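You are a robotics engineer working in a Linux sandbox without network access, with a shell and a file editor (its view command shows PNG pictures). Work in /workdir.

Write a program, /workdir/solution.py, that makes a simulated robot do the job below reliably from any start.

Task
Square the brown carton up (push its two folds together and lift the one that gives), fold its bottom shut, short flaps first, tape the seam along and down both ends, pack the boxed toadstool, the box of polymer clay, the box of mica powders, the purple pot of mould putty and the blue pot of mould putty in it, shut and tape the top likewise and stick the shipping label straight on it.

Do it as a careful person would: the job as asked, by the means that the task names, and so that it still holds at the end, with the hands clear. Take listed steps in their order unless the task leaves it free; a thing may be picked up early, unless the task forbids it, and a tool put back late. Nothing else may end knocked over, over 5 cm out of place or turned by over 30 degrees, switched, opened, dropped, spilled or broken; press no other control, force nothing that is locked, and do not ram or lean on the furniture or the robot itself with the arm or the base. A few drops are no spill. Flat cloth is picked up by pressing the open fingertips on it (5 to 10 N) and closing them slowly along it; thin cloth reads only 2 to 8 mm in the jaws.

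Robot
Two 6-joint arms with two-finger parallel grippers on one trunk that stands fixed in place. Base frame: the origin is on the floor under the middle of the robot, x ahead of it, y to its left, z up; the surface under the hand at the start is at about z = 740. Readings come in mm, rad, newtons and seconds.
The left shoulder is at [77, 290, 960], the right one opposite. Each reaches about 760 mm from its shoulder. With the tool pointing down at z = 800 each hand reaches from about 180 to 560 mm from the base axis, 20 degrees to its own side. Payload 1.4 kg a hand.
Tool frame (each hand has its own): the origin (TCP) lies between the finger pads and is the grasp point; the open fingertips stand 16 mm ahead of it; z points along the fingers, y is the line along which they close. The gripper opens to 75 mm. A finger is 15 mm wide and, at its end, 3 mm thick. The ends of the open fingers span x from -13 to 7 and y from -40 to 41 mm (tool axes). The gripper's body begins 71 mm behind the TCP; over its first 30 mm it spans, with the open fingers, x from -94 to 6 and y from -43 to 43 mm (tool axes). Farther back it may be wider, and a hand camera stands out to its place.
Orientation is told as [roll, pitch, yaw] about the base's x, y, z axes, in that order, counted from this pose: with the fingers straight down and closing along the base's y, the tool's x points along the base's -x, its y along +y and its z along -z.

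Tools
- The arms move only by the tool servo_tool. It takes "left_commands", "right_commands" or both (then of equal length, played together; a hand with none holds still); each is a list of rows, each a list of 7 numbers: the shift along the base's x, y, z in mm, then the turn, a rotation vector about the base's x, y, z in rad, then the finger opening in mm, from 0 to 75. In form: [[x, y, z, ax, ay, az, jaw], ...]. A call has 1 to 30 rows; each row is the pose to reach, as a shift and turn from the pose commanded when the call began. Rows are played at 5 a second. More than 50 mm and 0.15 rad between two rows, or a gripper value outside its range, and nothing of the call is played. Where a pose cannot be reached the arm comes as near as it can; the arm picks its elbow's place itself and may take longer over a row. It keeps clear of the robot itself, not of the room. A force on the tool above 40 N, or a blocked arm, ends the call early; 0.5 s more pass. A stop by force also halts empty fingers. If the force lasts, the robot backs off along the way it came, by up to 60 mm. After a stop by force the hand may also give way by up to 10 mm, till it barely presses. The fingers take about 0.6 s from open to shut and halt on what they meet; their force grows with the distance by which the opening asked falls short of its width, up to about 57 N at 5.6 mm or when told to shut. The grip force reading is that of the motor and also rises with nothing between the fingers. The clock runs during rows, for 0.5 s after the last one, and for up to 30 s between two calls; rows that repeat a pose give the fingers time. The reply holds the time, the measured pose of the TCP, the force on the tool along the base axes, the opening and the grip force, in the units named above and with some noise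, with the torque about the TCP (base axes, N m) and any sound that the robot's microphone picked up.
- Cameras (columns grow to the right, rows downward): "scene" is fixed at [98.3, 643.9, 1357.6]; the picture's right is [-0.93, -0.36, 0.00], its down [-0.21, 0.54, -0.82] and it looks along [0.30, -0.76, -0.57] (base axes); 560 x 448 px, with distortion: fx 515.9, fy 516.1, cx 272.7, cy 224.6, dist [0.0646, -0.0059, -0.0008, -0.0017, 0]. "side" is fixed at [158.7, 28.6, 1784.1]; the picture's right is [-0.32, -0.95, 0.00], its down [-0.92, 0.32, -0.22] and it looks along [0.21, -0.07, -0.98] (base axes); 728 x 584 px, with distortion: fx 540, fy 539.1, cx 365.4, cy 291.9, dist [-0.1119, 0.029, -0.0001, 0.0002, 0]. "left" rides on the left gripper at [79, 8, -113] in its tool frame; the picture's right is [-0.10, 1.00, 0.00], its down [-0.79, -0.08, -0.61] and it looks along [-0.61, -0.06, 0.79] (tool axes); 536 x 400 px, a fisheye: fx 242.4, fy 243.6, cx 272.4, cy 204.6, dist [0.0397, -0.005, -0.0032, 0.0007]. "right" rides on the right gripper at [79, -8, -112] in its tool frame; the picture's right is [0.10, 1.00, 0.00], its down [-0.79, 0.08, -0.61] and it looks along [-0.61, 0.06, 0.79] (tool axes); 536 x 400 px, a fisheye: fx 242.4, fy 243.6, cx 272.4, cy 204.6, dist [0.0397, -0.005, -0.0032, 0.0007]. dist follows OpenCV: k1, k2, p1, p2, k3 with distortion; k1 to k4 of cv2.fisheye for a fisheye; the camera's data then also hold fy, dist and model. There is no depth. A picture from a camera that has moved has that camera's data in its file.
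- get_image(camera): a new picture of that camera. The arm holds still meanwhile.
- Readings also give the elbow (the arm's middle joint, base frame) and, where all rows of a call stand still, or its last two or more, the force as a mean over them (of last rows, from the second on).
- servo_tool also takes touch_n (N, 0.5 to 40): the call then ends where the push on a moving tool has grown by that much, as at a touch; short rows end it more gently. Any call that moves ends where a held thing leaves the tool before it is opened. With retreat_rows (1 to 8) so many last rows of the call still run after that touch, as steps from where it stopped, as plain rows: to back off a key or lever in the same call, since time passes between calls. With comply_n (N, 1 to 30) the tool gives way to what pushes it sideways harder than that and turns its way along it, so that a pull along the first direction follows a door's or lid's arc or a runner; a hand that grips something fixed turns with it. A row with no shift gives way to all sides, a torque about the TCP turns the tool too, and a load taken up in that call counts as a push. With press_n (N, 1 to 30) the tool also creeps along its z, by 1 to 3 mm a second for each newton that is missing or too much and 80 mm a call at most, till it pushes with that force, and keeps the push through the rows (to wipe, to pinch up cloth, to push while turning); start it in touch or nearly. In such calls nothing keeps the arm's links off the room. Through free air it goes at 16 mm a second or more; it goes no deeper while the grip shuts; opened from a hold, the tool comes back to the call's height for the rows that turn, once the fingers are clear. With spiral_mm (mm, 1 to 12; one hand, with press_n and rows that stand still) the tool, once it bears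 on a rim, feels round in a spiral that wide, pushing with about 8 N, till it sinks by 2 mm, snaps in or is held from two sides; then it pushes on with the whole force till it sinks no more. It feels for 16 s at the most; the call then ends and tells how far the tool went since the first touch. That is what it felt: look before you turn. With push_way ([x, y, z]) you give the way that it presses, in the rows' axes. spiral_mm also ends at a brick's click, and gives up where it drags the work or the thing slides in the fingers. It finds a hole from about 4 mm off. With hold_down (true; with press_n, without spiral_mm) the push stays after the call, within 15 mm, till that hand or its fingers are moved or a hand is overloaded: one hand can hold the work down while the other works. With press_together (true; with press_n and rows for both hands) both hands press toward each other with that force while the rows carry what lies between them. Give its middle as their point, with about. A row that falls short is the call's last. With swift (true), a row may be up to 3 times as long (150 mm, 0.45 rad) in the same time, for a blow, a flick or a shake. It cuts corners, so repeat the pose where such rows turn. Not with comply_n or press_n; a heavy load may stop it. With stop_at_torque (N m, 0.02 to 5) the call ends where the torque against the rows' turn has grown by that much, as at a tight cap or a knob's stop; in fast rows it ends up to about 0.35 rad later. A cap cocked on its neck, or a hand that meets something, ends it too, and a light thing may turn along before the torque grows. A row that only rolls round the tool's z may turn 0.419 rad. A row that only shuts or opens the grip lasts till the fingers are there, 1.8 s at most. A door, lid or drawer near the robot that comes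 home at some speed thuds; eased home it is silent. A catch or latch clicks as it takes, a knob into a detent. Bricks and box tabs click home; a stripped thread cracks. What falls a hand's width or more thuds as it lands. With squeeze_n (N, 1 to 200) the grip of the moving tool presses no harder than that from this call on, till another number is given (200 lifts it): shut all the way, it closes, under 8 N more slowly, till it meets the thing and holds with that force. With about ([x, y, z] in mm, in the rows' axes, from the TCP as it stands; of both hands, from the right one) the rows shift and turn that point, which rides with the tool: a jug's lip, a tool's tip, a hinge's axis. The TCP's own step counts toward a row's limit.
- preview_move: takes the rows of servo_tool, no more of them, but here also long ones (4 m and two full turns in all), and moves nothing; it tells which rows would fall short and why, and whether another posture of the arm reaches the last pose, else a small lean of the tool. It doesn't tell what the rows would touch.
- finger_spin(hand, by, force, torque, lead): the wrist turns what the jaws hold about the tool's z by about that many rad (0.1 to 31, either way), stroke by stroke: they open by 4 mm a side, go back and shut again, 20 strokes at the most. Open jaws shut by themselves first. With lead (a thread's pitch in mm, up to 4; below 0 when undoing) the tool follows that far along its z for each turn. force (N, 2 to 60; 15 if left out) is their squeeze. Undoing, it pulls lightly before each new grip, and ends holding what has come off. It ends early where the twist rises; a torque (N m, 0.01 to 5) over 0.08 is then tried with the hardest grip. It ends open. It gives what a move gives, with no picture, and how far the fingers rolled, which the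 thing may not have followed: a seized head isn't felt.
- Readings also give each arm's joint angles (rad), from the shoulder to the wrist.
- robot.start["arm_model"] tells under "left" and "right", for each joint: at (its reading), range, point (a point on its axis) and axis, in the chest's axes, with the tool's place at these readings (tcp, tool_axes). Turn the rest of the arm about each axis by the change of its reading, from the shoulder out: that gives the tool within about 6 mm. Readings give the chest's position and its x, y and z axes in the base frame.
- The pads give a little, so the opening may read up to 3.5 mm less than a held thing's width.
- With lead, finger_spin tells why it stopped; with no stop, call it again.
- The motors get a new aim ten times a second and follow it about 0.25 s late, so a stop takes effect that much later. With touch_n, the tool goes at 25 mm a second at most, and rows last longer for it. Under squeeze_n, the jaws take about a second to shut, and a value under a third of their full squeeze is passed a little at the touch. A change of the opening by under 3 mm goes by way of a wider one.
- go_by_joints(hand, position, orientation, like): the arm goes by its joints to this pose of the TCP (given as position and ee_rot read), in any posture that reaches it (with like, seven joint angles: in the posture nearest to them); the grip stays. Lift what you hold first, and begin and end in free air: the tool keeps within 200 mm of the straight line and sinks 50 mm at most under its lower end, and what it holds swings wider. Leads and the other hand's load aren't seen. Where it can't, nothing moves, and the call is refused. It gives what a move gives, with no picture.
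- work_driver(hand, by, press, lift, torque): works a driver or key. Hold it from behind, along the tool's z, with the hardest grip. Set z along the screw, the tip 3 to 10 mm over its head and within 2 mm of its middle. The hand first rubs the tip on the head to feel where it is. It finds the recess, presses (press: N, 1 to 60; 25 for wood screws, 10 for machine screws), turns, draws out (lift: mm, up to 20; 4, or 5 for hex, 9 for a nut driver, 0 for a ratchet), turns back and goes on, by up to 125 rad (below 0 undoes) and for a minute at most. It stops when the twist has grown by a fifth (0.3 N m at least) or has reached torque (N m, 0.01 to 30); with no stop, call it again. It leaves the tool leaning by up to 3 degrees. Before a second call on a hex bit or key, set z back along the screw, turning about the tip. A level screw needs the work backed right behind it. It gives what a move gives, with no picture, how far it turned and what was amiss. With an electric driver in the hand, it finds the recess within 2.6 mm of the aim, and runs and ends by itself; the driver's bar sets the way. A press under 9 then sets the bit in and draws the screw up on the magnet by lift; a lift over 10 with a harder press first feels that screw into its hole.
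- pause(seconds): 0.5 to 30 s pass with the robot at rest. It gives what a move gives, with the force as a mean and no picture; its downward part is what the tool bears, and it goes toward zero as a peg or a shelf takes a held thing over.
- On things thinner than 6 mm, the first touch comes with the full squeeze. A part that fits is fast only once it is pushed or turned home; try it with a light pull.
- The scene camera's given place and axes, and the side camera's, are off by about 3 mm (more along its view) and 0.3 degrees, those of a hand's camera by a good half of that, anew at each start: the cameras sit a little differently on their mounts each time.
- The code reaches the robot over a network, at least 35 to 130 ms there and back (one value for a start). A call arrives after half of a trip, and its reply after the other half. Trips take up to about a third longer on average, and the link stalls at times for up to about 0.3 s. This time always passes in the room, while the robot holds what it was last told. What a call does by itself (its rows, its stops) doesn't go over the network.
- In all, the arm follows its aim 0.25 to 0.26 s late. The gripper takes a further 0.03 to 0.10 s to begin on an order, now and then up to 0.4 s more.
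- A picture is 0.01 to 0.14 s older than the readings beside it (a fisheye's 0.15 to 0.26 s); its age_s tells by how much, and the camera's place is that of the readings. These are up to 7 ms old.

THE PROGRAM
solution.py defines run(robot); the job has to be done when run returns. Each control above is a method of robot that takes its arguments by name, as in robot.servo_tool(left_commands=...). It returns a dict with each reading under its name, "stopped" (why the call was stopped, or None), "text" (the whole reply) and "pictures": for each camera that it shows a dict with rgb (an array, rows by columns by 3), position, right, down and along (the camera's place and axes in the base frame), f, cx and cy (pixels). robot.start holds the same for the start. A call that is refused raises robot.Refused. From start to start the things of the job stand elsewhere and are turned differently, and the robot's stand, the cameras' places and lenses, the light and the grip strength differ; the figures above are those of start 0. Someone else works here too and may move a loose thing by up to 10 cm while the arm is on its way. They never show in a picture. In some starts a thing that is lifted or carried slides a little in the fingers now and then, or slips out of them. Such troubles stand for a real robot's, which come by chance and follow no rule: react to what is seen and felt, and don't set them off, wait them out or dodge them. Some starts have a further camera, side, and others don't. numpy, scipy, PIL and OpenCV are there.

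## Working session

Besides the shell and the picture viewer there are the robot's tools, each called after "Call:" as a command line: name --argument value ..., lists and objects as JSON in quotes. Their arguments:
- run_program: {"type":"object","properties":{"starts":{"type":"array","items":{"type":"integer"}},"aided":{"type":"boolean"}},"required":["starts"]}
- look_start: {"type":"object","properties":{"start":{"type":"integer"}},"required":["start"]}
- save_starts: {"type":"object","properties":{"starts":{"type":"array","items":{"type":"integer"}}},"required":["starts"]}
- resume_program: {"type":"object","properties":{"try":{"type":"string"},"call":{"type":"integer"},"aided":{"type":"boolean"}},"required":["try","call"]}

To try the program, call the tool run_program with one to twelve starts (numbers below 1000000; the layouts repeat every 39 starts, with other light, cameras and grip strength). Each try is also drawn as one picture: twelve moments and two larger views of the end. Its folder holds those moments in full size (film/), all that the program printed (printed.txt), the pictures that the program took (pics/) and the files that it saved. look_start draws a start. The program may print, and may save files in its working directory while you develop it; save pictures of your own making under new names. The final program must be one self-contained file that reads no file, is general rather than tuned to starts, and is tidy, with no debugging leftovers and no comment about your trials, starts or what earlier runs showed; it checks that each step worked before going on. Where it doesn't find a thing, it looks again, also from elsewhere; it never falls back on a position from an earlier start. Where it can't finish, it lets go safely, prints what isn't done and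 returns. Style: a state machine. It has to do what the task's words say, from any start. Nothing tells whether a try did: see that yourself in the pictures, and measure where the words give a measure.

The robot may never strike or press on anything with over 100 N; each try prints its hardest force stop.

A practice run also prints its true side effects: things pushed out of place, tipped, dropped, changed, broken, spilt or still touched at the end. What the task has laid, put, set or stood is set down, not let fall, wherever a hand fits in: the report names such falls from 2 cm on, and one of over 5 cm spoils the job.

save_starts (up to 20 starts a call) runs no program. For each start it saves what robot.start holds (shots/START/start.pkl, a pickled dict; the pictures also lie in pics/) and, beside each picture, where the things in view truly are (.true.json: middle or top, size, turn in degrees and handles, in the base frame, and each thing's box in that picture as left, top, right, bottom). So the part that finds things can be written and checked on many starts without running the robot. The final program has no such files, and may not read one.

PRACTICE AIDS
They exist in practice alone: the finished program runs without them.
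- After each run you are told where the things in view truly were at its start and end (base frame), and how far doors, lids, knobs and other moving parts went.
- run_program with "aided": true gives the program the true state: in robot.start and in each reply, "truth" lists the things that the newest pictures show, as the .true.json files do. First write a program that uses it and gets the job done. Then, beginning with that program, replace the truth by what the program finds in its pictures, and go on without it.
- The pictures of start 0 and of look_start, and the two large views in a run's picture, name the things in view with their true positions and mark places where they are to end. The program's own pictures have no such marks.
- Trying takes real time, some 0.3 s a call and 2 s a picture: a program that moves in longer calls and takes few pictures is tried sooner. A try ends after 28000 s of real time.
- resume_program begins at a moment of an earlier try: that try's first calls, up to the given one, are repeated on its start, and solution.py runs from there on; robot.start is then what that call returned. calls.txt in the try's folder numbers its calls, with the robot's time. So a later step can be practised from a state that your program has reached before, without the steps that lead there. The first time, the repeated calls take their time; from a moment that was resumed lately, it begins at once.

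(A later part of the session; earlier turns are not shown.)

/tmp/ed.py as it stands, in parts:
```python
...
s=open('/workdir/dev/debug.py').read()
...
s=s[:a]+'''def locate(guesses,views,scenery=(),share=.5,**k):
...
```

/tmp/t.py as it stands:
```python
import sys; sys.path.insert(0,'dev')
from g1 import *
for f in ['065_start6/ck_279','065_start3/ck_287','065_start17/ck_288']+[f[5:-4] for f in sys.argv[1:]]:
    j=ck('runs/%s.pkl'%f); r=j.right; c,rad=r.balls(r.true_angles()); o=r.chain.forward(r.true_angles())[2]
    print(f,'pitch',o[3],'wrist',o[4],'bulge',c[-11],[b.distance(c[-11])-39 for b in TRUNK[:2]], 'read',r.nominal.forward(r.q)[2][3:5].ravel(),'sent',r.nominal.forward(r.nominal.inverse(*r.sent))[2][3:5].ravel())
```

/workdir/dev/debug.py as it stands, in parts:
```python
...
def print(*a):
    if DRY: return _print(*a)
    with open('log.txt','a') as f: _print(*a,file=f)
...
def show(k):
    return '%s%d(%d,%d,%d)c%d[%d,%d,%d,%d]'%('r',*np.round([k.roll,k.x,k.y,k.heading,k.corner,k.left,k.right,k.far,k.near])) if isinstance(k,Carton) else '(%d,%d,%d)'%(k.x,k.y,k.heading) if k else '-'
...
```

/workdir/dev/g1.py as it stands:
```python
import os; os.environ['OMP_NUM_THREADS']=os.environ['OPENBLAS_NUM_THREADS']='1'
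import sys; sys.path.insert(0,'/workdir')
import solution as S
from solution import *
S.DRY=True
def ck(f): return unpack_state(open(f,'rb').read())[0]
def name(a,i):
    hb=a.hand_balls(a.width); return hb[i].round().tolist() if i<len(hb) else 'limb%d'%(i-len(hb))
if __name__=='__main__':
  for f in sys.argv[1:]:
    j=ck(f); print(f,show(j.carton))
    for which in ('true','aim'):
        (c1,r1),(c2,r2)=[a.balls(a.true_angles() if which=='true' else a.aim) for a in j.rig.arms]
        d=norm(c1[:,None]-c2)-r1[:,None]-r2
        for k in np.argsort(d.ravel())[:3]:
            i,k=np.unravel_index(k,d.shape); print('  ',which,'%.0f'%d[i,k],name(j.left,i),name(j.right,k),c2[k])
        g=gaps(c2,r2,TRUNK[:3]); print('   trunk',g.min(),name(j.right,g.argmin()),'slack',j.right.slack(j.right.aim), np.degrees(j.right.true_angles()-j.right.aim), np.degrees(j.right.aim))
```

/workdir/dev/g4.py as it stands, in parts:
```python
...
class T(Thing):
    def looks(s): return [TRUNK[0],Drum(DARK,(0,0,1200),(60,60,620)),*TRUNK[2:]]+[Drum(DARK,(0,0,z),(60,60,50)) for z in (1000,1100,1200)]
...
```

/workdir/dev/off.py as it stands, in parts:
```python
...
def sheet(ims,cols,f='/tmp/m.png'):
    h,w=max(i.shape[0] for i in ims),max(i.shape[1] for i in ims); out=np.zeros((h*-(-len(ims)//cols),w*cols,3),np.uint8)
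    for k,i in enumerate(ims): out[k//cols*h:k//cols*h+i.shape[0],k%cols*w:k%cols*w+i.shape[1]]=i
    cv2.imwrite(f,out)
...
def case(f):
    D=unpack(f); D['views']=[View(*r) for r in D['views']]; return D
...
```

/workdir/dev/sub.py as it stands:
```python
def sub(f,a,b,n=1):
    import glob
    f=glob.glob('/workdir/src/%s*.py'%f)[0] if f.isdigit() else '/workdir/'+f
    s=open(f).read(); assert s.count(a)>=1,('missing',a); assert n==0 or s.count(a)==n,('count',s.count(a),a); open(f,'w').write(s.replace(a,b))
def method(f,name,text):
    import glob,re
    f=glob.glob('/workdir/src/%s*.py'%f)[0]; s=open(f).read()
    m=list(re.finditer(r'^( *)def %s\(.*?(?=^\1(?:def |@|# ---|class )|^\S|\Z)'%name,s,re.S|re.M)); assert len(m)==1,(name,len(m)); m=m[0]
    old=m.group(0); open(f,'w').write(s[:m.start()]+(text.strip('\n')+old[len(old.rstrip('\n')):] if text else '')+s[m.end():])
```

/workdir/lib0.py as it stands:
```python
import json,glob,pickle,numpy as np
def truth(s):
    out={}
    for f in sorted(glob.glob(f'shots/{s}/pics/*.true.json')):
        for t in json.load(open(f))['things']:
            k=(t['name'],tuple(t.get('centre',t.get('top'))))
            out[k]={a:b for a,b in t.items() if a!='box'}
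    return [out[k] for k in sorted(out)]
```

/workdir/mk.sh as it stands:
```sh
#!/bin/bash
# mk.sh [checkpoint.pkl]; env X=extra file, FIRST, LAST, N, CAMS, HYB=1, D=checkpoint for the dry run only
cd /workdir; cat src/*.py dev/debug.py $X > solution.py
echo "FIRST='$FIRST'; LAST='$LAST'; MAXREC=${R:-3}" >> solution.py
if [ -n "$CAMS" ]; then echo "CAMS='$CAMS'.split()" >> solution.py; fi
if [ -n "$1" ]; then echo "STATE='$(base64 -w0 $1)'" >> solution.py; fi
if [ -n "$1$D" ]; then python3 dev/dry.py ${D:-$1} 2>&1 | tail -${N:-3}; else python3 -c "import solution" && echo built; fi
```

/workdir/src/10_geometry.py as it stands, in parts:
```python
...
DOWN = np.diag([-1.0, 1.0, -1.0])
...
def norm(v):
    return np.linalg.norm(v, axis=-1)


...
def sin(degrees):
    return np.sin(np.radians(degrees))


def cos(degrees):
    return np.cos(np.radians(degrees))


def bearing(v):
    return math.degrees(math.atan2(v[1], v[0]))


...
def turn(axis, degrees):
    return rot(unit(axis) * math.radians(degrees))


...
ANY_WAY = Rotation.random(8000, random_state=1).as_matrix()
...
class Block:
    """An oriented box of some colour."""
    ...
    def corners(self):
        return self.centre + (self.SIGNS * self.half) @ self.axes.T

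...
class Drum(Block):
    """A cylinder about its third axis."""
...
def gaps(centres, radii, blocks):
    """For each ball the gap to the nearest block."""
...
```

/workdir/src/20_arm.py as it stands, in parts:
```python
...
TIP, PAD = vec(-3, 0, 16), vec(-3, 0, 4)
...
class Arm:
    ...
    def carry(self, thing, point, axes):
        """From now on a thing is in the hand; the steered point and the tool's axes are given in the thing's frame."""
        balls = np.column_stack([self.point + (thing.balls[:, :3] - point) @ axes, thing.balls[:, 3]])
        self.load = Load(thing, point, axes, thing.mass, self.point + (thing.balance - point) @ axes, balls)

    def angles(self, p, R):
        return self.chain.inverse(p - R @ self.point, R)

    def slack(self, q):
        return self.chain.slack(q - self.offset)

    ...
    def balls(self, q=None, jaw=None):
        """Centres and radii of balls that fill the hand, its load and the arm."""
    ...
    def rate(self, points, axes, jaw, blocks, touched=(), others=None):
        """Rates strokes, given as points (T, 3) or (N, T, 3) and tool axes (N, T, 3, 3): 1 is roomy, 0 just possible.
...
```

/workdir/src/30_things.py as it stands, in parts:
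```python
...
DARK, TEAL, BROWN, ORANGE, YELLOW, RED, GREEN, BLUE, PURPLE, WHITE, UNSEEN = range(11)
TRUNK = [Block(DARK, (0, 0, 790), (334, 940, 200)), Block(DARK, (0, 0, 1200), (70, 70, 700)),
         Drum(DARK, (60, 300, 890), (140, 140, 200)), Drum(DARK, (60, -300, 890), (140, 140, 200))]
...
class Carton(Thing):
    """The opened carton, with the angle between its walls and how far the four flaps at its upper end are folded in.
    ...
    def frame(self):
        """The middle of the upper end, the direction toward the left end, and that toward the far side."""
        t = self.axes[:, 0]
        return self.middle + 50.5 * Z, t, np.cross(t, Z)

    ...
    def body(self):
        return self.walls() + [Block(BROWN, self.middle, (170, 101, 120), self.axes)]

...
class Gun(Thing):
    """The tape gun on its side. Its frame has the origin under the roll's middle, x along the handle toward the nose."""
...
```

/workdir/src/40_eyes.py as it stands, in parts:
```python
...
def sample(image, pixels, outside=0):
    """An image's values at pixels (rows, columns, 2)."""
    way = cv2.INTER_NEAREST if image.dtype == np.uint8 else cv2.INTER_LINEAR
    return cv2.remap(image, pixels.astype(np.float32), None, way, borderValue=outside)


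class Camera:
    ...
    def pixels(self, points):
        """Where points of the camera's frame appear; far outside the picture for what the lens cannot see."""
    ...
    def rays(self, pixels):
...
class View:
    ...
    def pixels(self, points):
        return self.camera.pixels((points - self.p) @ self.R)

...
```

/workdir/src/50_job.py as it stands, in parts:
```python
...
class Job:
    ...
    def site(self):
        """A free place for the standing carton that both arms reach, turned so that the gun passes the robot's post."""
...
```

View /tmp/m.png

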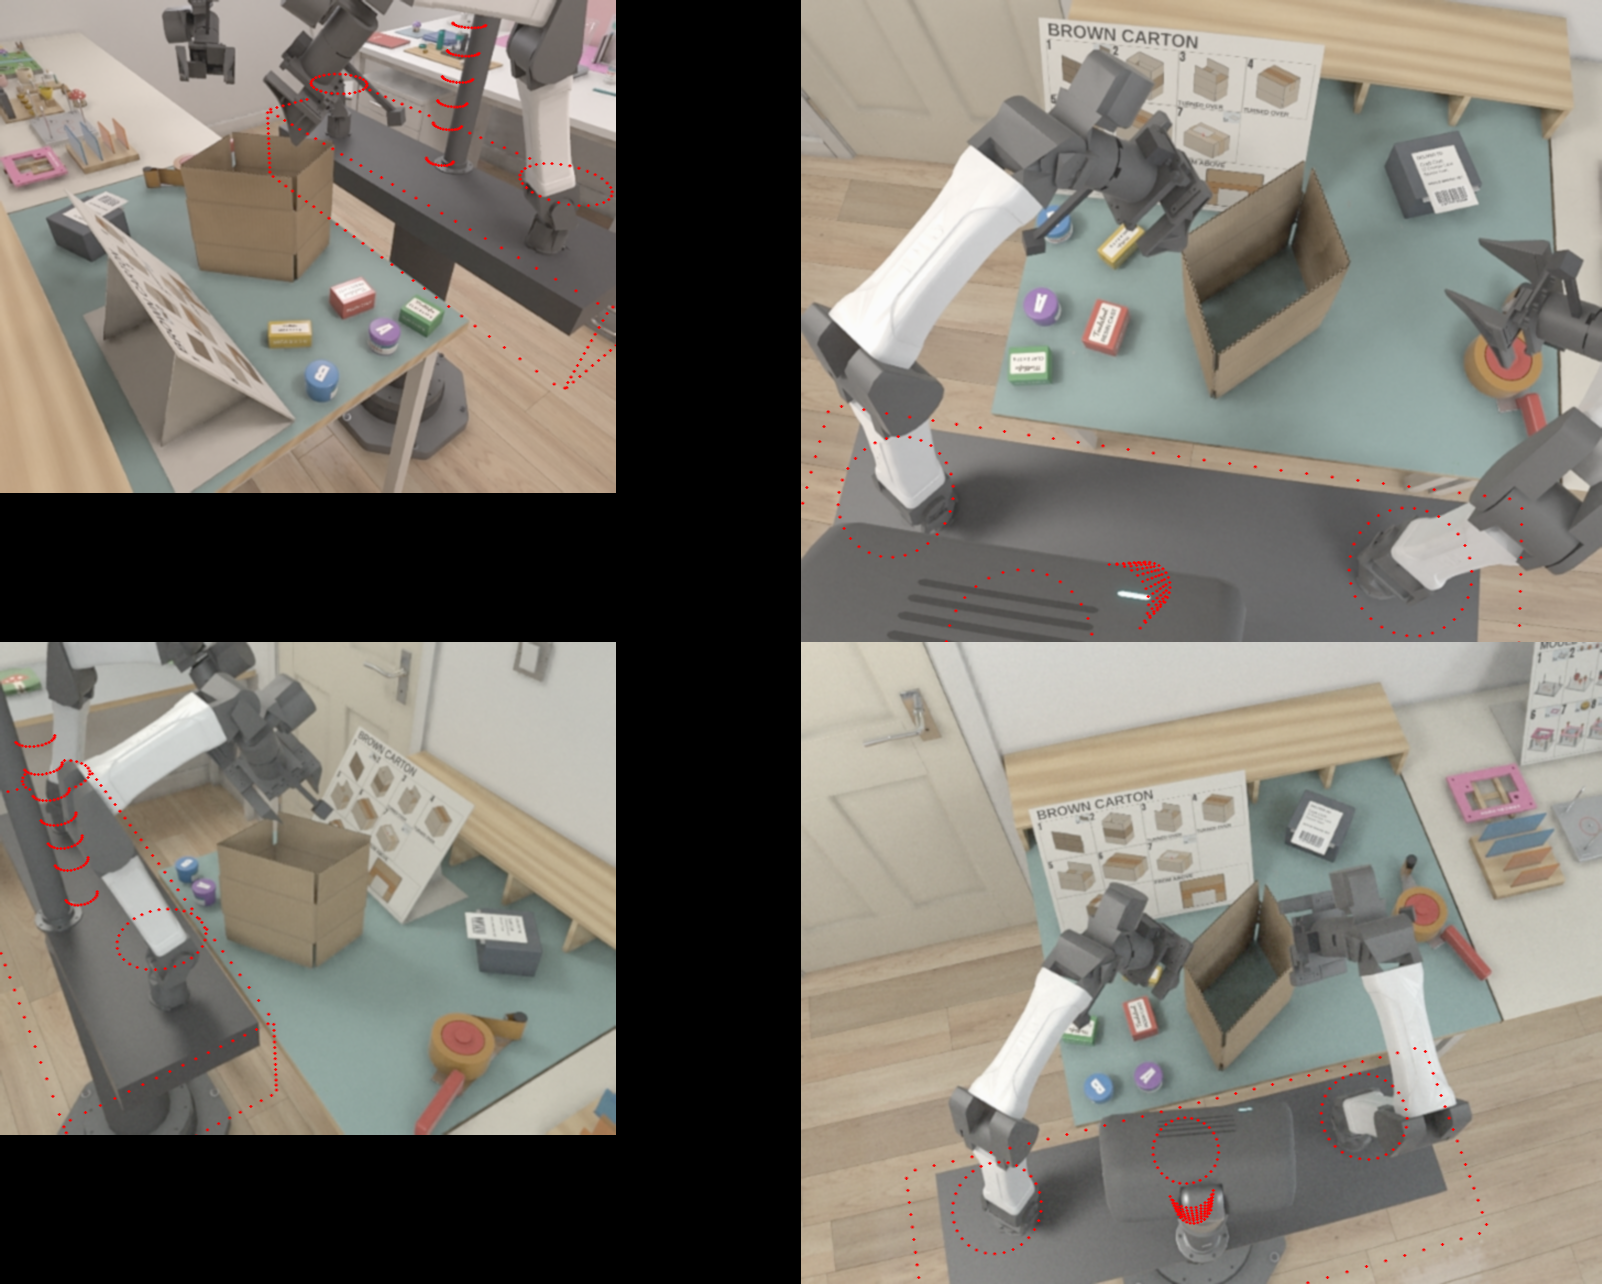

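```bash
cd /workdir && grep -l snap runs/0[0-5]*/printed.txt runs/0[0-5]*/log.txt 2>/dev/null | tr '\n' ' '; for f in $(grep -l snap runs/0[0-5]*/printed.txt | head -8); do echo "== $f"; grep -B3 snap $f | head -8 | cut -c1-170; done; python3 - <<'E'
import sys; sys.path.insert(0,'dev')
from off import *
# post position from the pictures
def ray(f,name,u):
    v=next(v for v in case('/workdir/runs/%s.pkl'%f)['views'] if v.camera.name==name); return v.p,v.camera.rays(np.array([u])/1.1)[0]@v.R.T
R=[ray('065_start3/v013','scene',(455,163)),ray('065_start6/v013','scene',(58,916-642)),ray('065_start6/v013','side',(1202-801,1241-642))]
A=sum(np.eye(3)-np.outer(d,d) for p,d in R); b=sum((np.eye(3)-np.outer(d,d))@p for p,d in R); x=np.linalg.solve(A,b); print(x,[norm(np.cross(x-p,d)) for p,d in R],norm(x-R[0][0])*27/1.1/500)
E
```

```text
runs/026_start1/printed.txt runs/027_start1/printed.txt runs/028_start1/printed.txt runs/031_start1/printed.txt runs/033_start1/printed.txt runs/046_start1/printed.txt runs/047_start1/printed.txt runs/052_start1/printed.txt runs/059_start1/log.txt runs/059_start15/log.txt runs/059_start2/log.txt == runs/026_start1/printed.txt
  File "solution.py", line 568, in run
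    rig.move({L:[(None,None,None,-17*Z)],R:[(None,None,None,NO_PUSH),(R.p+50*Z-50*n,)]}); D.snap('shut'); D.save('shut')
== runs/027_start1/printed.txt
  File "solution.py", line 558, in run
    rig.move({L:[(None,None,None,-17*Z)],R:[(None,None,None,NO_PUSH),(R.p+40*Z-50*n,)]}); D.snap('shut'); D.save('shut')
== runs/028_start1/printed.txt
  File "solution.py", line 549, in run
    rig.move({L:[(None,None,None,-12*Z)],R:[(None,None,None,NO_PUSH),(R.p+40*Z-50*n,)]}); D.snap('shut',('side','scene','left')); D.save('shut')
== runs/031_start1/printed.txt
NOTE 269.3 None ['heard: snap']
--
mid bbf=90 fbf=90 lbf=90 lw=89 rbf=90 ([356, -18, 866], -51.0, 90) l d[ 3 -5  2] F[1 0 7] w46 r d[-26  24  -2] F[5 3 3] w22
CK mid 191
off bbf=90 fbf=90 lbf=90 lw=89 rbf=90 ([356, -18, 866], -51.0, 90) l d[ 0 -1 -1] F[7 3 3] w75 r d[-26  24  -1] F[4 2 3] w22
NOTE 286.3 None ['heard: rip, snap']
== runs/033_start1/printed.txt
[4,-5,10|88 F1] [3,-0,9|41 F1] [60,-0,11|40 F1] [42,1,10|40 F1] [60,-1,11|41 F2] [41,-0,10|40 F2] [59,-2,10|40 F3] [41,-0,10|40 F3] [58,-2,10|40 F4] [41,0,9|40 F4]snaprip
a bbf=90 fbf=90 lbf=90 lw=89 rbf=90 ([356, -18, 866], -51.0, 90) l d[-2  0  2] F[1 0 2] w75 r d[-3  4 -4] F[0 6 4] w22
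[42,0,10|40 F1] [40,-1,10|87 F1] [97,0,13|87 F1] [77,0,12|87 F1] [94,-0,13|87 F2] [77,1,13|87 F2] [94,-1,12|87 F3]rip [78,0,13|87 F3]rip [94,-0,14|86 F4]rip [79,-0,13|87 
b bbf=90 fbf=90 lbf=90 lw=89 rbf=90 ([356, -18, 866], -51.0, 90) l d[-3 -1  1] F[0 0 1] w75 r d[-2  3  1] F[3 7 5] w22
[79,-1,14|88 F0] [79,0,21|88 F0] [77,1,28|87 F0] [76,2,34|87 F0] [75,1,41|87 F0] [76,2,50|87 F0] [-98,2,42|87 F0]snap [-99,-6,10|87 F6]rip [-98,-4,11|86 F6] [-92,-3,11|86
== runs/046_start1/printed.txt
19 beside bb=90 fb=90 lb=90 lw=91 rb=90 (417,-104,866|145,90) l(0,1,-4)w0 r(3,-6,-7)w22 
20 along bb=90 fb=90 lb=90 lw=91 rb=90 (417,-104,866|145,90) l(0,0,-4)w0 r(1,-10,-5)w22 ripriprip
21 down bb=90 fb=90 lb=90 lw=91 rb=90 (417,-104,866|145,90) l(-1,1,-4)w0 r(29,-49,51)w22 
22 gun bb=90 fb=90 lb=90 lw=91 rb=90 (417,-104,866|145,90) l(-1,0,1)w0 r(-1,0,-3)w65 snap
== runs/047_start1/printed.txt
19 beside bb=90 fb=90 lb=90 lw=91 rb=90 (417,-104,866|145,90) l(0,1,-4)w0 r(3,-8,-7)w22 
20 along bb=90 fb=90 lb=90 lw=91 rb=90 (417,-104,866|145,90) l(0,1,-4)w0 r(-24,0,-52)w22 ripriprip
21 down bb=90 fb=90 lb=90 lw=91 rb=90 (417,-104,866|145,90) l(0,1,-4)w0 r(5,-15,2)w22 riprip
22 gun bb=90 fb=90 lb=90 lw=91 rb=90 (417,-104,866|145,90) l(0,0,1)w0 r(-1,-1,-2)w65 snap
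== runs/052_start1/printed.txt
53 beside bt=90 ft=90 lb=90 lt=90 lw=91 rt=90 (497,-36,792|136,90) l(0,1,-1)w0 r(0,-7,-7)w22 
54 along bt=90 ft=90 lb=90 lt=90 lw=91 rt=90 (497,-36,792|136,90) l(0,2,-1)w0 r(-19,11,-37)w22 ripriprip
55 down bt=90 ft=90 lb=90 lt=90 lw=91 rt=90 (497,-36,792|136,90) l(0,1,-1)w0 r(2,-10,0)w22 rip
56 gun bb=90 bt=90 ft=90 lb=90 lt=90 lw=91 rt=90 (497,-36,792|136,90) l(0,1,0)w0 r(-1,-2,-5)w65 snap
[-57.3   0.2 860.2] [np.float64(3.546738220320737), np.float64(5.574416093612581), np.float64(2.965718007700485)] 60.2785783723497
```

```bash
cd /workdir && grep -A40 "def tape" runs/052_start1/solution.py | grep -A22 "def roller" | cut -c1-200; for s in 1 2 15; do grep -E " roll " runs/059_start$s/log.txt | cut -c1-150; done; cat runs/033_start1/printed.txt | cut -c1-900 | head -8
```

```text
        def roller(along, up, tilt, ahead=0.0, down=0.0):
            nose = -t * cos(tilt) - Z * sin(tilt)
            axes = np.column_stack([nose, np.cross(nose, n), -n])
            return top + along * t + up * Z, axes @ self.grip, None, ahead * t - down * Z

        middle, choices = top + 10 * t + 5 * Z, closing_along(n, 3)
        R = self.choose(left, middle, choices, 45, (), carton.body(), liking=-choices[:, 2, 2])
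        move({left: [(middle, R)]}, speed=40)
        self.go(right, *roller(-150, -42, 85)[:2], 0, speed=150)
        self.grip, point = self.eyes.gun_in_hand(self.grip)
        right.steer(point)
        move({right: [roller(-140, -42, 85)]})
        snap(self, "gun", save=True)  # DEBUG
        move({right: [roller(-121, -42, 85), roller(-120, -42, 85, 5), (), roller(-120, 0, 85, 5), roller(-118, 10, 85, 2, 0),
                      roller(-108, 17, 85), roller(-102, 13, 85, 0, 6), roller(-60, 13, 85, 0, 6)],
              left: [(), pushing(-9.5 * Z - 2 * t), (), (), pushing(-9.5 * Z)]}, speed=30)
        snap(self, "begun")  # DEBUG
        stroke = [roller(102, 13, 38, 1, 7), roller(110, 13, 38, 1, 3), roller(120, 8, 38, 1, 1), roller(123, -8, 38, 0, 0.5),
                  roller(120, -10, 38, -5), roller(120, -48, 38, -5, 1)]
        move({left: [pushing(NO_PUSH), (left.p + 30 * Z + 20 * t,)]})
        passing = [right.balls(right.angles(*roller(s, 13, 85 - (s + 60) * 47 / 162)[:2])) for s in range(-60, 125, 20)]
        beside = top + 50 * t + 58 * n + 5 * Z
        R = self.choose(left, beside, ANY_WAY, 0, (), carton.body(), all_of(passing),
[4,-5,10|88 F1] [3,-0,9|41 F1] [60,-0,11|40 F1] [42,1,10|40 F1] [60,-1,11|41 F2] [41,-0,10|40 F2] [59,-2,10|40 F3] [41,-0,10|40 F3] [58,-2,10|40 F4] [41,0,9|40 F4]snaprip [56,-2,11|40 F5]rip [45,1,10|40 F5] [55,-2,11|39 F6]rip [43,0,9|40 F6]rip [55,-3,10|39 F7]rip [45,0,9|40 F7]rip 
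a bbf=90 fbf=90 lbf=90 lw=89 rbf=90 ([356, -18, 866], -51.0, 90) l d[-2  0  2] F[1 0 2] w75 r d[-3  4 -4] F[0 6 4] w22
[42,0,10|40 F1] [40,-1,10|87 F1] [97,0,13|87 F1] [77,0,12|87 F1] [94,-0,13|87 F2] [77,1,13|87 F2] [94,-1,12|87 F3]rip [78,0,13|87 F3]rip [94,-0,14|86 F4]rip [79,-0,13|87 F4]rip [97,-2,13|87 F5]rip [79,-0,13|87 F5]rip [96,-3,13|87 F6] [79,0,14|87 F6]rip 
b bbf=90 fbf=90 lbf=90 lw=89 rbf=90 ([356, -18, 866], -51.0, 90) l d[-3 -1  1] F[0 0 1] w75 r d[-2  3  1] F[3 7 5] w22
[79,-1,14|88 F0] [79,0,21|88 F0] [77,1,28|87 F0] [76,2,34|87 F0] [75,1,41|87 F0] [76,2,50|87 F0] [-98,2,42|87 F0]snap [-99,-6,10|87 F6]rip [-98,-4,11|86 F6] [-92,-3,11|86 F6] [-83,-3,11|86 F6]rip [-77,3,61|87 F0] [-260,0,62|87 F0]snap 
c bbf=90 lbf=90 lw=89 rbf=90 ([356, -18, 866], -51.0, 90) l d[-3 -1  1] F[0 0 0] w75 r d[0 0 2] F[-11   0 -11] w22
CK free 240
```

```bash
cd /workdir && python3 - <<'E'
import sys; sys.path.insert(0,'dev')
from sub import *
sub('30','Block(DARK, (0, 0, 1200), (70, 70, 700))','Drum(DARK, (-57, 0, 1200), (80, 80, 700))')
E
./mk.sh; python3 /tmp/t.py runs/065_start0/ck_297.pkl | tail -1; grep -A9 "CK 263" runs/065_start0/log.txt | cut -c1-140; cat >> dev/g2.py <<'E'
E
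cat > dev/g2.py <<'E'
from g1 import *
j=ck('syn/03.pkl'); r=j.right; l=j.left
def stroke(c,t0=85,t1=42,lean=15,bs=(50,58)):
    top,t,n=c.frame(); G=turn(Y,-lean)@turn(Z,180)@DOWN
    r.point=PAD; r.carry(Gun(),Gun.GRIP,G); r.point=PAD+(Gun.ROLLER-Gun.GRIP)@G
    out=[]
    for along,up in ((-150,-60),(-117,0),(-60,13),(-20,13),(20,13),(60,13),(95,13),(118,0),(118,-62),(165,-30),(165,40)):
        tilt=np.interp(along,(-60,95,125,165),(t0,t1,t1,55)); nose=-t*cos(tilt)-Z*sin(tilt); A=np.column_stack([nose,np.cross(nose,n),-n])
        out.append(r.angles(top+along*t+up*Z,A@G))
    q=np.array(out); B,rad=r.balls(q,22)
    s=l.rate((top+bs[0]*t+bs[1]*n+5*Z)[None],ANY_WAY[ANY_WAY[:,2,2]<-.5][:,None],0,TRUNK,c.body(),(B[2:8].reshape(-1,3),np.tile(rad,6))).max()
    return gaps(B[:,:-2],rad[:-2],TRUNK[:3]).min(), np.degrees(r.slack(q).min()),s
if __name__=='__main__':
  for s in (0,1,3,6,7,15,17):
    k=ck('syn/%02d.pkl'%s); k.gun=Gun(400,-600); st=k.site(); c=Carton(roll=90,**st); c=replace(c,heading=bearing(l.base-c.origin))
    for lean in (15,25): print(s,show(c)[3:18],lean,*['%4d/%2d/%4.1f'%stroke(replace(c,heading=c.heading+d),lean=lean) for d in (10,0,-5,-10,-15,-20)])
E
python3 dev/g2.py
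```

```text
built
065_start0/ck_297 pitch [  34.3  -40.4 1095.4] wrist [  27.9   27.2 1066. ] bulge [  24.7   51.6 1122.9] [np.float64(193.85031509974556), np.float64(17.675183676533067)] read [  30.7  -35.5 1102.    23.2   32.9 1074.7] sent [  30.8  -36.  1104.7   23.1   33.2 1079.5]
CK 263 tape t=475
28 confirm gun (388,-549,14) guess (3,0,0,0) err (3,1,0,0) 140/155/0% 
29 see_load gun (550,-219,-1) guess (-2,1,1,5) err - 48/79/0% 
  in hand [ 1.2 -0.3 -5. ] [1.2 0.2 0.1]
30 roll bb=90 fb=90 lb=90 lw=89 rb=90 (333,-156,866|136,90) l(-12,14,-1)w44 r(1,-2,-1)w22 riprip
31 roll bb=90 fb=90 lb=90 lw=89 rb=90 (333,-156,866|136,90) l(-13,13,-1)w44 r(-1,-1,0)w22 riprip
32 roll bb=90 fb=90 lb=90 lw=89 rb=90 (333,-156,866|136,90) l(0,1,-2)w0 r(1,-1,0)w22 ripriprip
33 roll bb=90 fb=90 lb=90 lw=89 rb=90 (333,-156,866|137,90) l(-2,1,-2)w0 r(1,-3,-1)w22 riprip
34 roll bb=90 fb=90 lb=90 lw=89 rb=90 (333,-156,866|137,90) l(-2,1,-2)w0 r(0,-3,-2)w22 rip
tape: a pose is out of reach
0 (370,-160,124)c 15   29/-6/ 1.1   52/-1/ 1.1   62/ 0/ 0.8   73/ 0/ 0.3   77/ 0/-0.7   78/-1/-1.2
0 (370,-160,124)c 25   25/ 0/ 1.1   50/ 5/ 1.1   65/ 5/ 0.8   82/ 6/ 0.1   93/ 6/-0.8   94/ 5/-1.4
1 (470,-70,138)c9 15   94/16/ 1.1   95/23/ 1.0   97/25/ 0.9  100/28/ 0.2  105/28/-0.6  110/27/-1.2
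1 (470,-70,138)c9 25  101/20/ 1.1  100/27/ 1.0  103/30/ 0.9  106/29/ 0.2  109/25/-0.6  115/22/-1.4
3 (430,-100,133)c 15   76/ 9/ 1.1   80/14/ 1.0   81/17/ 0.4   84/17/ 0.0   87/18/-0.6   93/17/-1.1
3 (430,-100,133)c 25   70/14/ 1.1   77/19/ 1.0   89/22/ 0.4   95/21/ 0.0   98/19/-0.8  102/16/-1.7
6 (350,-170,122)c 15   11/-9/ 1.1   39/-6/ 1.1   52/-5/ 1.0   64/-4/ 0.2   76/-5/-0.7   77/-7/-1.1
6 (350,-170,122)c 25   11/-2/ 1.1   39/ 0/ 1.1   57/ 1/ 1.0   75/ 2/ 0.2   89/ 1/-0.7   93/ 0/-1.5
7 (400,-130,128)c 15   52/ 2/ 1.1   68/ 7/ 1.0   73/ 8/ 0.4   78/ 8/-0.2   80/ 9/-0.7   84/ 7/-1.1
7 (400,-130,128)c 25   47/ 7/ 1.1   63/13/ 1.0   76/14/ 0.4   90/14/-0.2   94/15/-0.9   96/13/-1.2
15 (450,-220,127)c 15   86/-5/ 1.0   90/ 3/ 0.4   94/ 6/-0.1   99/ 9/-0.4  106/12/-1.3  114/12/-1.8
15 (450,-220,127)c 25   96/ 0/ 1.0   99/ 9/ 0.4  102/12/-0.1  106/14/-0.4  112/17/-1.3  119/18/-1.9
17 (370,-200,122)c 15   42/-11/ 1.1   59/-5/ 1.1   74/-4/ 1.0   76/-4/ 0.1   77/-3/-0.7   80/-3/-1.5
17 (370,-200,122)c 25   30/-4/ 1.1   63/ 1/ 1.1   73/ 2/ 1.0   90/ 2/ 0.1   93/ 4/-0.7   94/ 3/-1.5
```

```bash
cd /workdir && awk '/CK 288/,0' runs/065_start17/log.txt | grep -v -E "recover [a-z]+ \(|confirm" | cut -c1-150 | head -48; cat > dev/g5.py <<'E'
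from off import *
ims=[]
for f in sys.argv[2:]:
    D=case('/workdir/runs/%s.pkl'%f); c=D['truth'] or D['got'] or D['guess']
    for v in D['views']:
        u=v.pixels(np.concatenate([b.corners() for b in c.looks()])); u=u[u[:,0]>-999]; m=(u.min(0)+u.max(0))/2; h=np.ptp(u,axis=0).max()*.55
        ims.append(np.uint8(np.clip(sample(v.rgb-8,m+np.mgrid[-h:h:380j,-h:h:380j].T),0,255))[...,::-1])
    ims+=[0*ims[0]]*(-len(ims)%int(sys.argv[1]))
sheet(ims,int(sys.argv[1]))
E
grep -h -A4 "recover t" runs/065_start{1,3,6,12}/log.txt | grep "find carton" | cut -c1-120
```

```text
CK 288 recover t=533
36 put  (323,-216,866|134,90) l(-2,0,-2)w75 r(-1,-2,3)w22 rip+snap
37 find carton r90(380,-160,134)c88[90,90,90,90] guess (-13,13,-1,2,0,0,0,0) err (2,0,-1,1,8,2,-12,4) 219/263/0% 
43 find purple (275,45,0) guess (-1,0,0,0) err NONE 78/128/1% 
44 find purple (275,45,0) guess (-1,0,0,0) err (0,-1,0,0) 78/128/1% 78/128/1% 60/116/5% 
46 find carton r90(380,-160,134)c88[90,90,90,90] guess (2,0,-1,1,8,2,-12,4) err (2,1,-1,1,6,8,-12,10) 193/248/0% 
CK 345 tape t=634
48 see_load gun (538,-285,0) guess (0,-1,0,-1) err - 61/71/0% 
  in hand [-1.  -1.7  0.7] [ 0.1  1.9 -0.5]
49 roll bb=90 fb=90 lb=90 lw=88 rb=90 (323,-216,866|134,90) l(0,1,1)w45 r(1,0,1)w22 riprip
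50 roll bb=90 fb=90 lb=90 lw=88 rb=90 (323,-216,866|134,90) l(-1,0,1)w45 r(0,1,1)w22 riprip
51 roll bb=90 fb=90 lb=90 lw=88 rb=90 (323,-216,866|134,90) l(0,0,-3)w0 r(-1,-2,-1)w22 ripriprip
52 roll bb=90 fb=90 lb=90 lw=88 rb=90 (323,-216,866|134,90) l(-1,-1,-3)w0 r(5,-2,17)w22 rip
53 roll bb=90 fb=90 lb=90 lw=88 rb=90 (331,-219,866|136,90) l(0,-1,-3)w0 r(0,-4,1)w22 rip
54 put bb=90 fb=90 lb=90 lw=88 rb=90 (331,-219,866|136,90) l(-1,1,1)w0 r(4,-5,6)w22 snap
56 find carton r90(386,-161,136)c88[90,90,90,90] guess (-5,2,-3,1,0,0,0,0) err (0,2,0,1,0,0,2,2) 229/281/0% 
CK 405 turn_over t=750
58 rolled bb=90 lb=90 lw=88 rb=90 (369,-178,902|136,95) l(1,-2,0)w0 r(-2,0,-1)w0 
59 lifted bb=90 lb=90 lw=88 rb=90 (362,-187,894|136,68) l(3,-1,-2)w0 r(-1,0,-5)w0 
60 back lb=90 lw=88 rb=90 (425,-175,795|121,66) l(1,-3,1)w0 r(-2,1,-3)w0 
61 find carton r270(384,-194,120)c88[1,-1,1,0] guess (-14,-6,2,1,-1,1,-1,0) err NONE 285/472/0% 
62 find carton r90(517,-117,120)c88[90,90,90,90] guess (-147,-83,2,1,-90,-90,-90,-90) err (-132,-77,0,6,8,10,10,6) 285/472/0% 286/472/0% 122/397/7% 21
63 find carton r90(517,-117,120)c88[90,90,90,90] guess (-132,-77,0,6,8,10,10,6) err (-131,-77,0,5,2,6,0,0) 223/281/0% 
CK 446 turn_over t=821
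65 rolled lb=90 lw=88 rb=90 (480,-142,790|120,68) l(1,-3,0)w0 r(-3,1,0)w0 
66 lifted lb=90 lw=88 rb=90 (479,-141,824|120,67) l(0,-3,-2)w0 r(-3,2,-6)w0 
67 back lb=90 lw=88 rb=90 (416,-171,812|122,67) l(2,-1,0)w0 r(-3,3,-3)w0 
68 find carton r270(366,-202,124)c88[1,-1,1,0] guess (4,2,-2,5,-1,1,-1,0) err NONE 259/437/0% 
69 find carton r90(493,-117,124)c88[90,90,90,90] guess (-123,-83,-2,5,-90,-90,-90,-90) err (-128,-85,-1,5,10,10,10,0) 259/437/0% 259/437/0% 128/350/6%
70 find carton r90(493,-117,124)c88[90,90,90,90] guess (-128,-85,-1,5,10,10,10,0) err (-127,-85,-1,5,2,8,0,4) 219/266/0% 
CK 485 turn_over t=877
72 rolled lb=90 lw=88 rb=90 (465,-137,805|123,80) l(2,-1,-1)w0 r(-2,-1,-1)w0 
73 lifted lb=90 lw=88 rb=90 (464,-136,840|123,79) l(2,0,-3)w0 r(-3,0,-5)w0 
74 back lb=90 lw=88 rb=90 (425,-166,829|121,79) l(2,-1,1)w0 r(-3,2,-4)w0 
75 find carton r270(367,-201,121)c88[1,-1,1,0] guess (3,1,1,5,-1,1,-1,0) err NONE 283/465/0% 
76 find carton r90(498,-122,121)c88[90,90,90,90] guess (-128,-78,1,5,-90,-90,-90,-90) err (-131,-78,0,5,10,10,10,10) 283/465/0% 284/466/0% 126/391/8% 
77 find carton r90(498,-122,121)c88[90,90,90,90] guess (-131,-78,0,5,10,10,10,10) err (-131,-78,0,5,0,10,0,2) 219/269/0% 
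CK 524 turn_over t=940
79 rolled lb=90 lw=88 rb=90 (470,-142,801|120,78) l(1,-3,-2)w0 r(-3,0,-3)w0 
80 lifted lb=90 lw=88 rb=90 (469,-141,837|120,77) l(1,-2,-2)w0 r(-2,1,-6)w0 
81 back lb=90 lw=88 rb=90 (425,-167,826|121,77) l(3,-1,1)w0 r(-3,2,-4)w0 
82 find carton r270(369,-201,121)c88[1,-1,1,0] guess (1,1,1,5,-1,1,-1,0) err NONE 305/500/0% 
83 find carton r90(500,-122,121)c88[90,90,90,90] guess (-130,-78,1,5,-90,-90,-90,-90) err (-131,-78,-1,6,8,10,10,0) 312/506/0% 308/503/0% 121/372/9% 2
84 find carton r90(500,-122,121)c88[90,90,90,90] guess (-131,-78,-1,6,8,10,10,0) err (-131,-78,-1,5,0,8,0,2) 216/272/0% 
CK 562 turn_over t=999
86 rolled lb=90 lw=88 rb=90 (470,-142,802|121,77) l(1,-3,0)w0 r(-3,-1,-2)w0 
87 lifted lb=90 lw=88 rb=90 (470,-142,836|121,76) l(2,-2,-2)w0 r(-3,0,-6)w0 
88 back lb=90 lw=88 rb=90 (424,-166,827|122,76) l(4,-1,3)w0 r(-2,2,-4)w0 
22 find carton r90(435,-30,155)c87[-1,57,-6,1] guess (20,-12,-6,-5,1,-47,-2,-3) err (-2,-1,0,0,1,-1,-2,-1) 215/314/0% 
55 find carton r90(457,-19,154)c88[90,90,90,90] guess (-25,4,3,0,6,10,-2,-16) err (1,-1,-1,0,2,-2,0,-16) 207/249/0% 
40 find carton r90(398,-24,157)c88[90,90,90,90] guess (0,1,-1,1,0,0,0,0) err NONE 158/262/1% 
41 find carton r90(398,-24,157)c88[90,90,90,90] guess (0,1,-1,1,0,0,0,0) err (1,-1,0,-1,6,6,-18,4) 158/262/1% 160/261/1%
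54 find carton r90(426,-34,156)c88[90,90,90,90] guess (-26,10,1,0,2,6,-18,-4) err (2,-2,0,1,10,8,-18,10) 177/257/1% 
68 find carton r90(453,-45,155)c88[90,90,90,90] guess (-25,8,1,1,6,8,-16,10) err (3,-2,1,0,2,4,4,-14) 192/287/0% 
76 find carton r90(453,-45,155)c88[90,90,90,90] guess (3,-2,1,0,2,4,4,-14) err (3,-1,1,0,2,4,6,-12) 160/217/1% 
85 find carton r90(453,-45,155)c88[90,90,90,90] guess (3,-1,1,0,0,0,0,0) err NONE 190/298/0% 
86 find carton r90(453,-45,155)c88[90,90,90,90] guess (3,-1,1,0,0,0,0,0) err (3,-1,1,0,-6,-4,-14,-8) 190/298/0% 190/298/
94 find carton r90(453,-45,155)c88[90,90,90,90] guess (3,-1,1,0,-6,-4,-14,-8) err NONE 148/235/0% 
38 find carton r90(404,-158,134)c88[90,90,90,90] guess (-26,22,-1,1,0,0,0,0) err (1,-1,-1,1,8,8,4,10) 258/303/0% 
50 find carton r90(404,-158,134)c88[90,90,90,90] guess (1,-1,-1,2,8,8,-38,10) err (1,-1,-1,1,10,6,-38,4) 210/276/0% 
57 find carton r90(404,-158,134)c88[90,90,90,90] guess (1,-1,-1,1,10,6,-38,4) err (1,-1,-1,1,10,6,-38,4) 214/275/0% 
60 find carton r90(404,-158,134)c88[90,90,90,90] guess (1,-1,-1,1,10,6,-38,4) err (1,-1,-1,1,10,6,-38,4) 209/275/0% 
67 find carton r90(404,-158,134)c88[90,90,90,90] guess (1,-1,-1,1,10,6,-38,4) err (2,0,-1,1,8,8,10,-46) 191/249/0% 
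70 find carton r90(404,-158,134)c88[90,90,90,90] guess (2,0,-1,1,8,8,10,-46) err (1,0,-1,1,8,8,10,-46) 182/250/0% 
77 find carton r90(404,-158,134)c88[90,90,90,90] guess (1,0,-1,1,8,8,10,-46) err (2,0,-1,1,8,8,10,-46) 195/255/0% 
14 find carton r0(503,-144,101)c2[0,0,0,0] guess (-1,1,0,-3,0,0,8,0) err (1,-3,0,-2,0,0,6,0) 383/503/0% 
61 find carton r90(413,-34,149)c88[90,90,90,90] guess (0,0,0,2,0,0,0,0) err (1,1,0,2,10,8,10,-34) 185/257/0% 
73 find carton r90(413,-34,149)c88[90,90,90,90] guess (1,1,-1,2,8,0,2,-34) err (1,0,0,2,0,0,-18,2) 162/221/0% 
80 find carton r90(413,-34,149)c88[90,90,90,90] guess (1,0,0,2,0,0,-18,2) err (1,1,0,2,6,0,2,-32) 161/228/0% 
83 find carton r90(413,-34,149)c88[90,90,90,90] guess (1,1,0,2,6,0,2,-32) err (1,0,0,2,-6,-2,-18,-34) 162/241/0% 
90 find carton r90(413,-34,149)c88[90,90,90,90] guess (1,0,0,2,-6,-2,-18,-34) err (2,0,0,2,8,0,2,-32) 184/244/0% 
```

```bash
cd /workdir && python3 dev/g5.py 4 065_start6/v057 065_start3/v041 065_start17/v056 065_start17/v061
```

```text
(no output)
```

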